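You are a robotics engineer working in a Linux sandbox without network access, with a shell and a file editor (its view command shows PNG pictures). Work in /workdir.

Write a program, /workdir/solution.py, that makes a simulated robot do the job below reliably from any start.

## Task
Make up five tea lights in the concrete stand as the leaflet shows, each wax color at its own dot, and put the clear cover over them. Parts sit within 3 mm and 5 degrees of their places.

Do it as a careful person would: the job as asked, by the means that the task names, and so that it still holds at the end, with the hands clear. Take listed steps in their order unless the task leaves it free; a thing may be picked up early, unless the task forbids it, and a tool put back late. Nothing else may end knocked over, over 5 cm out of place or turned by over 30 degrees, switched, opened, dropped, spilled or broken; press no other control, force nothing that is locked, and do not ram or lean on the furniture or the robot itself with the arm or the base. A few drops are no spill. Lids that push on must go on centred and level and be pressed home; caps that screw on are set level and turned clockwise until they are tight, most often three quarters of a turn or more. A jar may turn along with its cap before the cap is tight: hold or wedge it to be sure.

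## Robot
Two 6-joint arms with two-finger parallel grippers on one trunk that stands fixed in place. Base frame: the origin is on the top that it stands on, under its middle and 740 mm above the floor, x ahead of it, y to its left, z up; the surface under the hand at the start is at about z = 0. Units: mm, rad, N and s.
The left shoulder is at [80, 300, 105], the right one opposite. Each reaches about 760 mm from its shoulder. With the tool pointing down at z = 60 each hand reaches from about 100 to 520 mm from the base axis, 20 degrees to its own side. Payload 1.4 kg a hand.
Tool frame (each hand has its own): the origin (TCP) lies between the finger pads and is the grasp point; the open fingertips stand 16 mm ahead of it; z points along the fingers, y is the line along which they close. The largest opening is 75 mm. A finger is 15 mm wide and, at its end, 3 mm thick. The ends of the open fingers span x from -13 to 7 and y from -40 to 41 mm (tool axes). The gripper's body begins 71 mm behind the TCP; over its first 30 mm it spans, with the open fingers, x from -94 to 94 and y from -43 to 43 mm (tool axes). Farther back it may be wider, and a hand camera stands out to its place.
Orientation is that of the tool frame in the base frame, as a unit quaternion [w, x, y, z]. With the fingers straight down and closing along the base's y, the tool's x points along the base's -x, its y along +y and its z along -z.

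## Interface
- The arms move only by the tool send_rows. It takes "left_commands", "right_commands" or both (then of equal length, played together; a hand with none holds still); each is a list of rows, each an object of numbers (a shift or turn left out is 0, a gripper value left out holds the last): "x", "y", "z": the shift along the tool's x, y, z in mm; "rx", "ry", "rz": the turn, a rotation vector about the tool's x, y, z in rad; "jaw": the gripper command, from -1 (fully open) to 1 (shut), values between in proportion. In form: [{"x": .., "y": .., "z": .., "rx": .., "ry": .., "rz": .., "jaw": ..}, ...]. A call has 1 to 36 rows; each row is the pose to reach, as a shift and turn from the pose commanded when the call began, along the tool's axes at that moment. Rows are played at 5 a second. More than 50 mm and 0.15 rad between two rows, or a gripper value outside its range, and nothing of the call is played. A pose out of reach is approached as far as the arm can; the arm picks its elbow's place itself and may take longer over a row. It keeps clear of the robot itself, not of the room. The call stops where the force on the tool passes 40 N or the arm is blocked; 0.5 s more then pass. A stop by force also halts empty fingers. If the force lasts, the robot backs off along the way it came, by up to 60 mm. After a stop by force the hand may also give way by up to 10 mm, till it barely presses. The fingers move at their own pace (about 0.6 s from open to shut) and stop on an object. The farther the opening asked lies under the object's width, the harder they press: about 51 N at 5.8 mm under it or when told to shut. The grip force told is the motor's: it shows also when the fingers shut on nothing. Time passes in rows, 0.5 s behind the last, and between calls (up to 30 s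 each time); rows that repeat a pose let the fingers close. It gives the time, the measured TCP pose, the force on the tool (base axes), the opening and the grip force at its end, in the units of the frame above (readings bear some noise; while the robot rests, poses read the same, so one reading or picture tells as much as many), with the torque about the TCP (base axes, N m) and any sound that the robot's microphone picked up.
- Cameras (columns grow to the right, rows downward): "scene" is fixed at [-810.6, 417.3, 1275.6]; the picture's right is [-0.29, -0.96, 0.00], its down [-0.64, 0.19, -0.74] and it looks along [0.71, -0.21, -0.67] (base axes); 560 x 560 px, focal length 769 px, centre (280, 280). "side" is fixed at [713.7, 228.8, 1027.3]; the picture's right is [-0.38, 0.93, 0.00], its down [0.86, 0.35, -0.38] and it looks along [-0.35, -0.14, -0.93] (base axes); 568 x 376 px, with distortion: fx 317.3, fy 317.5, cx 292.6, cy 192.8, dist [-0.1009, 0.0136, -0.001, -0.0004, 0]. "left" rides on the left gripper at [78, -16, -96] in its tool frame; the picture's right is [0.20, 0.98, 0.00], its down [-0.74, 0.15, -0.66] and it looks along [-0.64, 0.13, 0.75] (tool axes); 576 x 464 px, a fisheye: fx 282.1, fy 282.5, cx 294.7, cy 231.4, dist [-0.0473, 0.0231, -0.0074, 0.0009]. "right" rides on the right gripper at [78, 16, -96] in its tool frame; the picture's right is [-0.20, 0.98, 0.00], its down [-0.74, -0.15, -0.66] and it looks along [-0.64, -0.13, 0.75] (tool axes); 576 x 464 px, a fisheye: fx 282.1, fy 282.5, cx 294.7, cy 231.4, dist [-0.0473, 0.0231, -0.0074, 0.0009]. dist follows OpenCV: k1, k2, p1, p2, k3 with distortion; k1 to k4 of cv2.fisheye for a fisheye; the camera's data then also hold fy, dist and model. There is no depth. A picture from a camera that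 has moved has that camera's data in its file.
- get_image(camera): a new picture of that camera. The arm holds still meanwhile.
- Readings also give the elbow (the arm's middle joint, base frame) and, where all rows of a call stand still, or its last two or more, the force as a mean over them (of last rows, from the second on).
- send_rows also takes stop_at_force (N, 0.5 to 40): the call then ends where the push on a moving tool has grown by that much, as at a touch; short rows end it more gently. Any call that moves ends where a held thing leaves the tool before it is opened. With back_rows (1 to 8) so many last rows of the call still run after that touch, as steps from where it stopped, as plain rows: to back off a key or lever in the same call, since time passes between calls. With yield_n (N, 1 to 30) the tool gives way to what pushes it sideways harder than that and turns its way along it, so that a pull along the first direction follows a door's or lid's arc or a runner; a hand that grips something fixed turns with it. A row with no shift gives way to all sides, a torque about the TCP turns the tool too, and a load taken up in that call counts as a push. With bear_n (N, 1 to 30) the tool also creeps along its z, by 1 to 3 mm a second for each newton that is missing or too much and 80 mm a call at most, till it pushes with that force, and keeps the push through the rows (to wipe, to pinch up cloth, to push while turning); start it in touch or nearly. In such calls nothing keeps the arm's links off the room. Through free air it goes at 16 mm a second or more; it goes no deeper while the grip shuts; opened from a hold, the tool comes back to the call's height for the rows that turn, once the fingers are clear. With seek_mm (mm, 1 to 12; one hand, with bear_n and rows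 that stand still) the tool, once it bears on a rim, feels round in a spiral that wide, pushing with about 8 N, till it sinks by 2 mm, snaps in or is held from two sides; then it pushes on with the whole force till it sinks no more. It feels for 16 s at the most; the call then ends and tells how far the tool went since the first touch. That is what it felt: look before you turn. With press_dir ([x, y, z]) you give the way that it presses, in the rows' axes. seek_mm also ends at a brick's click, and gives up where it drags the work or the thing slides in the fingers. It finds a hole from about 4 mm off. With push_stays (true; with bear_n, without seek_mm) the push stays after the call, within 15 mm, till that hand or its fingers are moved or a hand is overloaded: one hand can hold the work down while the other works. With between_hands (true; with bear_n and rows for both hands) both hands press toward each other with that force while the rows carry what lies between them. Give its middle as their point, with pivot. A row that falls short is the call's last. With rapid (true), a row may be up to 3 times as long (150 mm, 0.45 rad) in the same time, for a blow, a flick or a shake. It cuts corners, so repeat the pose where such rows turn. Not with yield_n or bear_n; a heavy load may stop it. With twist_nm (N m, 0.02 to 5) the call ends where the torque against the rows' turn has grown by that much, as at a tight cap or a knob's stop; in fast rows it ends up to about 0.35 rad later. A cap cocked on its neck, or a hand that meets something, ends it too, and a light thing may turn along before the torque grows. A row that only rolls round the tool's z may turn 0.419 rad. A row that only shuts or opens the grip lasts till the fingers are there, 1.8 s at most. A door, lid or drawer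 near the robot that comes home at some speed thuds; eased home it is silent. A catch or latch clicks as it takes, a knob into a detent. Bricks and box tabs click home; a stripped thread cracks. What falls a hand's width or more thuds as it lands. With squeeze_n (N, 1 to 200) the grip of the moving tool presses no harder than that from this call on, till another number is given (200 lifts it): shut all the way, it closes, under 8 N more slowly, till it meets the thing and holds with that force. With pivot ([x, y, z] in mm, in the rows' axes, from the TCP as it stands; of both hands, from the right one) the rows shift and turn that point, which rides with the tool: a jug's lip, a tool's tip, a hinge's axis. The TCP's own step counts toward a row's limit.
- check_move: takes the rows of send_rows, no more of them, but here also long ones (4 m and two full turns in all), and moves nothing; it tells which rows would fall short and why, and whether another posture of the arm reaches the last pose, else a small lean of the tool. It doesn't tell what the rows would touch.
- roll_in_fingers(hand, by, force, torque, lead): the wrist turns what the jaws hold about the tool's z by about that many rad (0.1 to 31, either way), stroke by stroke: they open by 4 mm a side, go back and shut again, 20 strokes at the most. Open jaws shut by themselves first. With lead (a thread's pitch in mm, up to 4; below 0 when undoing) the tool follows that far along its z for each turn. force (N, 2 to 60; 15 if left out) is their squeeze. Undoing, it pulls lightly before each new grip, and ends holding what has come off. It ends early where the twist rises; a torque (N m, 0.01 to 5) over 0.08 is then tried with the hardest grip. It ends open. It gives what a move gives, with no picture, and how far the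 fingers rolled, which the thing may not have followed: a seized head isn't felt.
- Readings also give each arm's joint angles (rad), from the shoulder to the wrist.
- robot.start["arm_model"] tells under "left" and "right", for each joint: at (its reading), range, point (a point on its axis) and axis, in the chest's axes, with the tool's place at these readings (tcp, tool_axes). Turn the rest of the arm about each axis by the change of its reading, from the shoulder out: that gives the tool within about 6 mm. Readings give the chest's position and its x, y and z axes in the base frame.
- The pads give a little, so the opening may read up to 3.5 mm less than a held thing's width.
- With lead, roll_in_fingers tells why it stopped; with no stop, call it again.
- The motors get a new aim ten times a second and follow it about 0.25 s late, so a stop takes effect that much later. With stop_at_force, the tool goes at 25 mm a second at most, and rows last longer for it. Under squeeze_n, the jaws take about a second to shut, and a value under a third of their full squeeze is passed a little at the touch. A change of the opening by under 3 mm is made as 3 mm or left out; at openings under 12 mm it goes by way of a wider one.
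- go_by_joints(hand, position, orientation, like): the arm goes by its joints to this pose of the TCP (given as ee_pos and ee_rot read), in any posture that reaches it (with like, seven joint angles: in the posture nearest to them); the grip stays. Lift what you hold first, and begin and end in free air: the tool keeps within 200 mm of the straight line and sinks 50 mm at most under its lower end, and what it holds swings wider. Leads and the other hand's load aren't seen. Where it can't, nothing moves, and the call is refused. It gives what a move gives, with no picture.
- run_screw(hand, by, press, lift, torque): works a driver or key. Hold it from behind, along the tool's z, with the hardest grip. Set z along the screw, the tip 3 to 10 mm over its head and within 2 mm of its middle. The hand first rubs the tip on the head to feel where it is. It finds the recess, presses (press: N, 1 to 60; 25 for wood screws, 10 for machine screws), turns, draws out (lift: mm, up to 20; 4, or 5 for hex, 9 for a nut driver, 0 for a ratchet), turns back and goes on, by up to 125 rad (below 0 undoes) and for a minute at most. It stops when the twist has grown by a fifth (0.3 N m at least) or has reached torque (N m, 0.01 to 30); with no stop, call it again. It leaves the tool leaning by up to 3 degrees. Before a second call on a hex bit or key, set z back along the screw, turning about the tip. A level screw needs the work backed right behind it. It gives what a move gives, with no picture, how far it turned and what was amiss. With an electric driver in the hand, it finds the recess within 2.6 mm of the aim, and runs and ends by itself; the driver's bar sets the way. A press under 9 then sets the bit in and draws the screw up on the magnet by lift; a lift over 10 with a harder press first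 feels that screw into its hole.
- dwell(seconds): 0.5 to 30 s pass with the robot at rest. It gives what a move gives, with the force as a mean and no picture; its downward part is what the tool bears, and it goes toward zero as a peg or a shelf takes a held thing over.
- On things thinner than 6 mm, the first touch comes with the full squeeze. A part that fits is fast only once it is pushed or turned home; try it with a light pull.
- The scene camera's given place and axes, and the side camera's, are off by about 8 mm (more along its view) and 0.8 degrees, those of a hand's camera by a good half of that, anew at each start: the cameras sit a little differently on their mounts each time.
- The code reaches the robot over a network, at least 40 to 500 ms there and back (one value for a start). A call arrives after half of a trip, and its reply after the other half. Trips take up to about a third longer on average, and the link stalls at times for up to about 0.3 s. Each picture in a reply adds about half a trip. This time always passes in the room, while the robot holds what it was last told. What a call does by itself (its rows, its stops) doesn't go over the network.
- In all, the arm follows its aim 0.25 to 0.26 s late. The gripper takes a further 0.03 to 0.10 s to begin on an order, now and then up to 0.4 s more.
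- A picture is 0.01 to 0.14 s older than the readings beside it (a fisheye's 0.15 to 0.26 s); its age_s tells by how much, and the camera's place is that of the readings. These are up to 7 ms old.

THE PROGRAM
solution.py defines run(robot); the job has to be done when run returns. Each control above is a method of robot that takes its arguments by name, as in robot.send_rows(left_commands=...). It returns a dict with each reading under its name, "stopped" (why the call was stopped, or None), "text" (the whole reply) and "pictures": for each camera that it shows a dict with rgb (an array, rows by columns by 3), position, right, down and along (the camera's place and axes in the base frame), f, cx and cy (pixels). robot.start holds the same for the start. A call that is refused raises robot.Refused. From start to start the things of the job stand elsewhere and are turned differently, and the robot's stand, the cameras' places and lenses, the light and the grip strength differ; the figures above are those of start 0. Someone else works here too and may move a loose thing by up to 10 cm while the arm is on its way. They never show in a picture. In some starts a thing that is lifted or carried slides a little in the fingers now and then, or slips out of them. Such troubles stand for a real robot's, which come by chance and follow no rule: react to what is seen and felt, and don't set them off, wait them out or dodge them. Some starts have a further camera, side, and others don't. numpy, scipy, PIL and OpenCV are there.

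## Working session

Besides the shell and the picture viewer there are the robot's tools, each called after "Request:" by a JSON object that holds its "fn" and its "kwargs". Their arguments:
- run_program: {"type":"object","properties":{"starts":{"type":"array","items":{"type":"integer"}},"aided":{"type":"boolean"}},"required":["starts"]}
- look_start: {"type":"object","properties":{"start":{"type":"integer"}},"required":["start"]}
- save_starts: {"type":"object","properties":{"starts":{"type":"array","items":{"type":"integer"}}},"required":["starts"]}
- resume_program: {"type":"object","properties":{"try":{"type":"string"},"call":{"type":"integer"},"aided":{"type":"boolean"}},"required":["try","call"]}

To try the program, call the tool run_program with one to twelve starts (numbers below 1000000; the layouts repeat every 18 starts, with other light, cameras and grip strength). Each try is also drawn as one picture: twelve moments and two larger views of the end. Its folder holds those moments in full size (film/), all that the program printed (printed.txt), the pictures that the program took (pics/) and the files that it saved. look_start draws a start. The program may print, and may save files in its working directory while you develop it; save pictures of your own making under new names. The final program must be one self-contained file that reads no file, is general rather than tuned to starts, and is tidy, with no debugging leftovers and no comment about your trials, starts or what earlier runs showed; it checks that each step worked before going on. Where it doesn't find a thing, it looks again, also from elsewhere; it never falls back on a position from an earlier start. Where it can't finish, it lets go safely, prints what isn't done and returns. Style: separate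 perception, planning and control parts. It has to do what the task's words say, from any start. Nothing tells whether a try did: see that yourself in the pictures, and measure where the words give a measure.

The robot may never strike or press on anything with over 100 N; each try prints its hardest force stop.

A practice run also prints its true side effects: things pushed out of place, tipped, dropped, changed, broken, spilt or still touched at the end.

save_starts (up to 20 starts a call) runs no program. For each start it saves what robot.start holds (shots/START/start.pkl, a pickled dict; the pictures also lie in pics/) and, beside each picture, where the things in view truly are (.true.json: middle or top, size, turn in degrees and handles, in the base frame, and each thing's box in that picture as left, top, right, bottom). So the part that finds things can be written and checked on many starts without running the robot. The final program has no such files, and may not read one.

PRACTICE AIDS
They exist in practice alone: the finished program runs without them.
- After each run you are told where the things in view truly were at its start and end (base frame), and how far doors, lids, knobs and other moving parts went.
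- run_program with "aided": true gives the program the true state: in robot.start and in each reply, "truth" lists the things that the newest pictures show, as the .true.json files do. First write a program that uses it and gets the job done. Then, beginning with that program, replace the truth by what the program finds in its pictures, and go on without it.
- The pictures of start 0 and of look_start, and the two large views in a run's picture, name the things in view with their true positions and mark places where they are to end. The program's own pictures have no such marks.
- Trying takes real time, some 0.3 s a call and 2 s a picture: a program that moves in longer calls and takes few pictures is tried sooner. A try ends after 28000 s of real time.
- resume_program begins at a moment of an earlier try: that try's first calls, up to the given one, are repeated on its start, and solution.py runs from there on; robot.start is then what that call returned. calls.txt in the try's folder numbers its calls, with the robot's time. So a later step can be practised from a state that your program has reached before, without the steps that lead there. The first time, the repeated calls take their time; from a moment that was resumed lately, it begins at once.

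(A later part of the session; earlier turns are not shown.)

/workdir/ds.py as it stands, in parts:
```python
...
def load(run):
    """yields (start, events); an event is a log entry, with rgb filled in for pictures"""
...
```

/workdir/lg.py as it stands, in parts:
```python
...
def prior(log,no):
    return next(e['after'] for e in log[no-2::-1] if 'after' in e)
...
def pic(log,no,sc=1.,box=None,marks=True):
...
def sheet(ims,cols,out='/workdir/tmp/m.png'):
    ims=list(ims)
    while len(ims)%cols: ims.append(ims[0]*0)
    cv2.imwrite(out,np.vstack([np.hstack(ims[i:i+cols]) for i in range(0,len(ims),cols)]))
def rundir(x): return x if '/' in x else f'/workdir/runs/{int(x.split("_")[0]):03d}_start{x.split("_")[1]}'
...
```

View /workdir/tmp/m1.png

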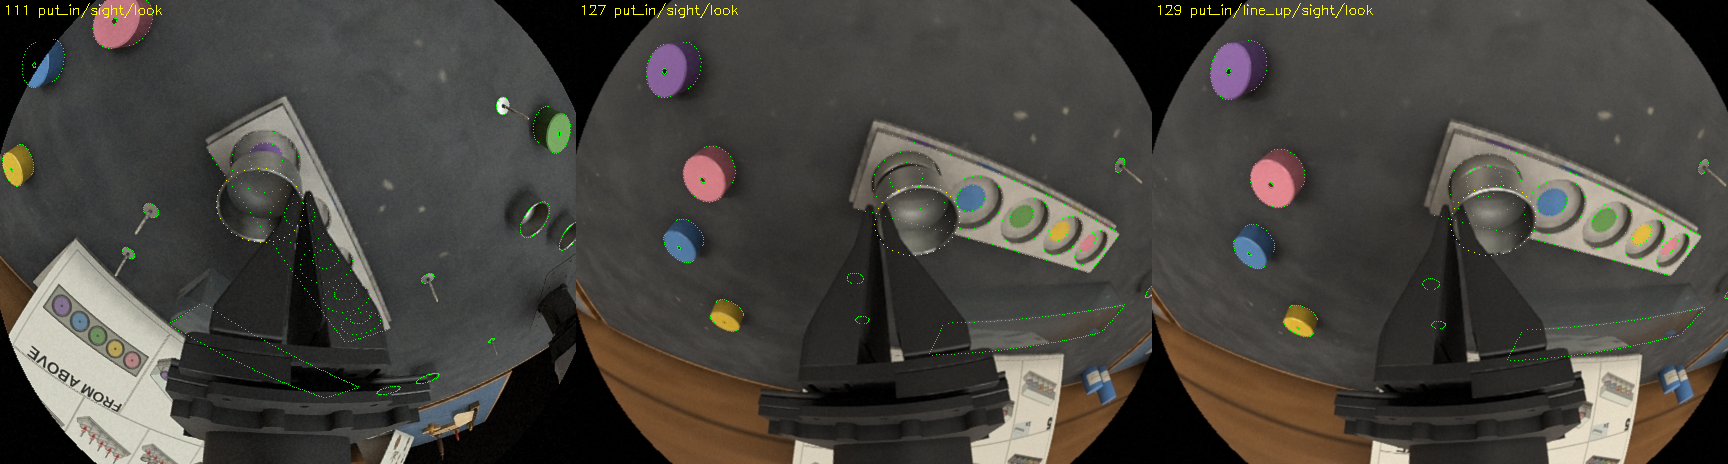

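```bash
cd /workdir && python3 - <<'E'
from lg import *
ims=[]
for r,nos in (('13_9',(246,247,249,253)),('13_13',(223,312,318,324)),('13_2',(218,))):
    s,log=load(rundir(r)); ims+=[pic(log,n) for n in nos]
sheet(ims,3)
E
```

```text
(no output)
```

View /workdir/tmp/m.png

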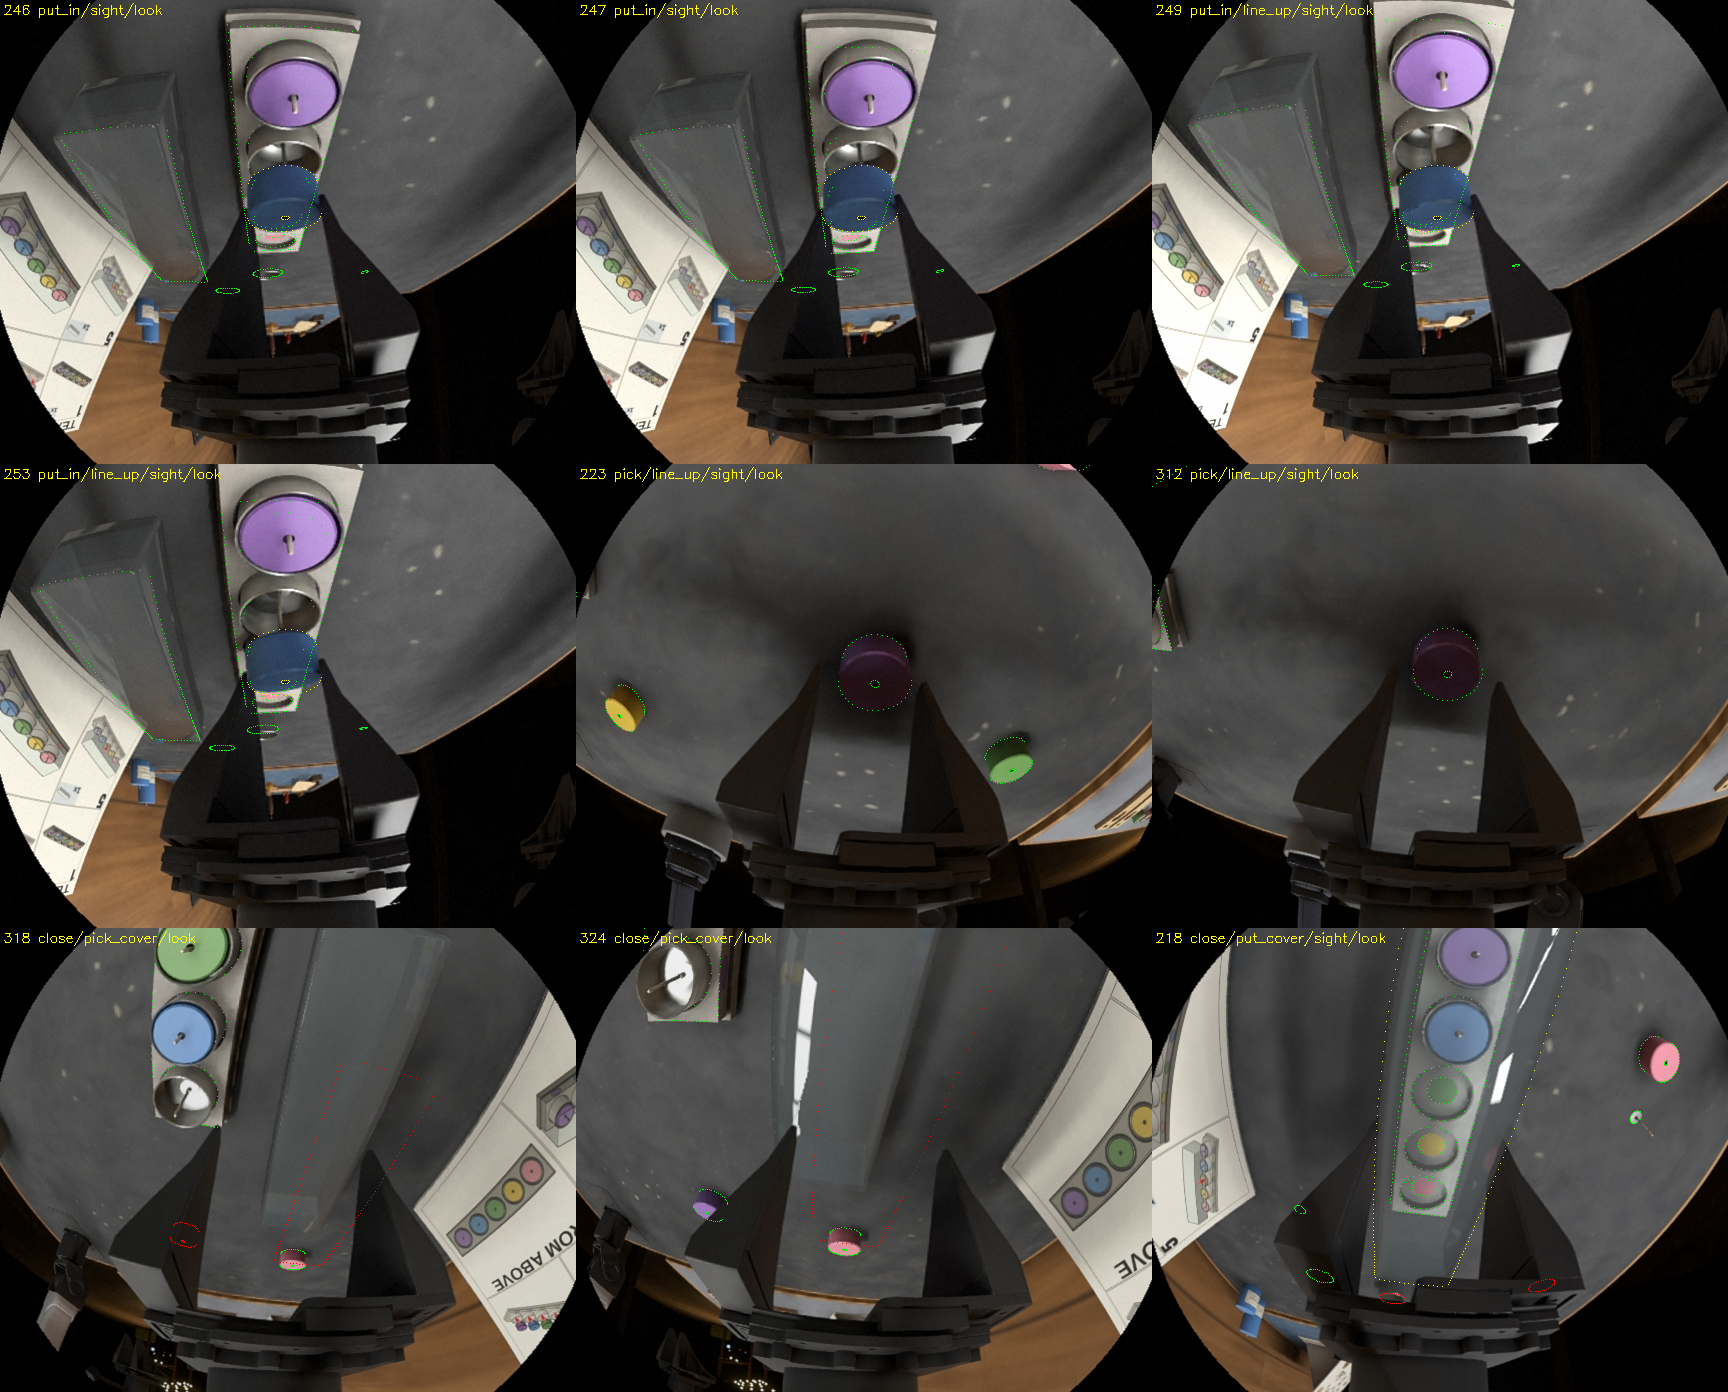

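```bash
cd /workdir; python3 - <<'E'
from lg import *
ims=[]
for r in ('13_2','13_3','13_5','13_9','13_13','13_16'):
    s,log=load(rundir(r)); k=0
    for e in log:
        if e['name']=='get_image' and e['tag'].endswith('put_in/look/shoot') and log[e['no']-2]['tag'].count('withdraw') and prior(log,e['no']-2)['load'] and prior(log,e['no']-2)['load'][0]=='wick' and k<2:
            k+=1
            for n in (e['no']-3,e['no']): ims.append(pic(log,n,2.4,(225,115,350,255),marks=False))
sheet(ims,6)
E
```

```text
(no output)
```

View /workdir/tmp/m.png

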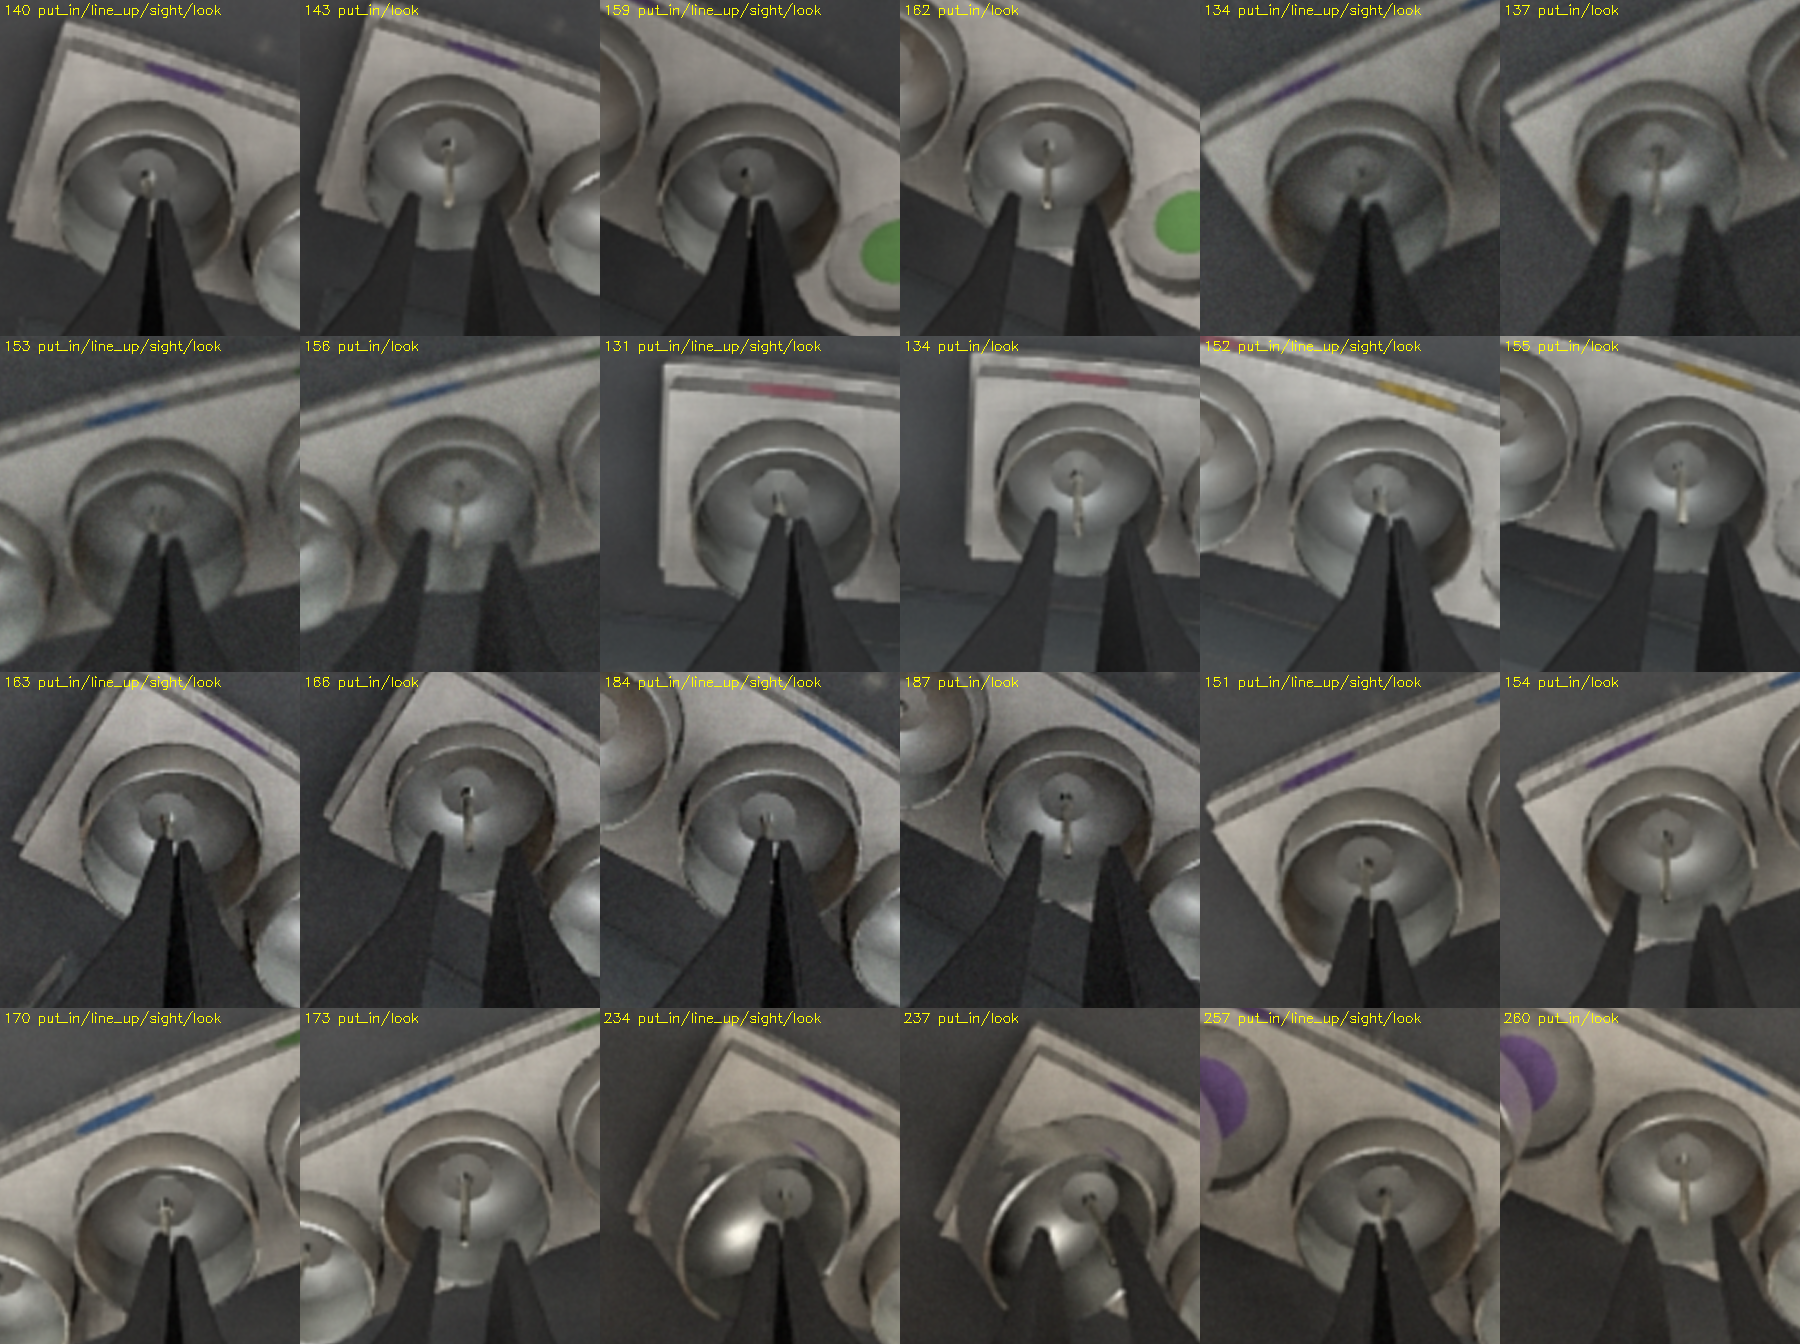

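```bash
cd /workdir && ls && wc -l src/*.py exp/*.py
```

```text
ba0.py
ba1.py
bak
base.py
boxpose.py
build.py
calib0.py
crop.py
ds.py
exp
fake.py
fingerfit.py
kin0.py
lay.py
layouts.pkl
leaf0.py
lg.py
mont.py
pics
plotlay.py
rect.py
runs
shots
solution.py
src
start0
tmp
   318 src/s1_geometry.py
   155 src/s2_pictures.py
   196 src/s3_edges.py
   134 src/s3_find.py
   168 src/s4_estimate.py
   277 src/s5_scene.py
    26 src/s5_sight.py
   161 src/s6_planning.py
   132 src/s6_transfers.py
   101 src/s7_control.py
   187 src/s8_hand.py
    90 src/s9_job.py
    33 exp/dev.py
    29 exp/e1.py
    20 exp/e2.py
    33 exp/e3.py
    28 exp/e4.py
    21 exp/e5.py
    52 exp/mini.py
    13 exp/rec.py
  2174 total
```

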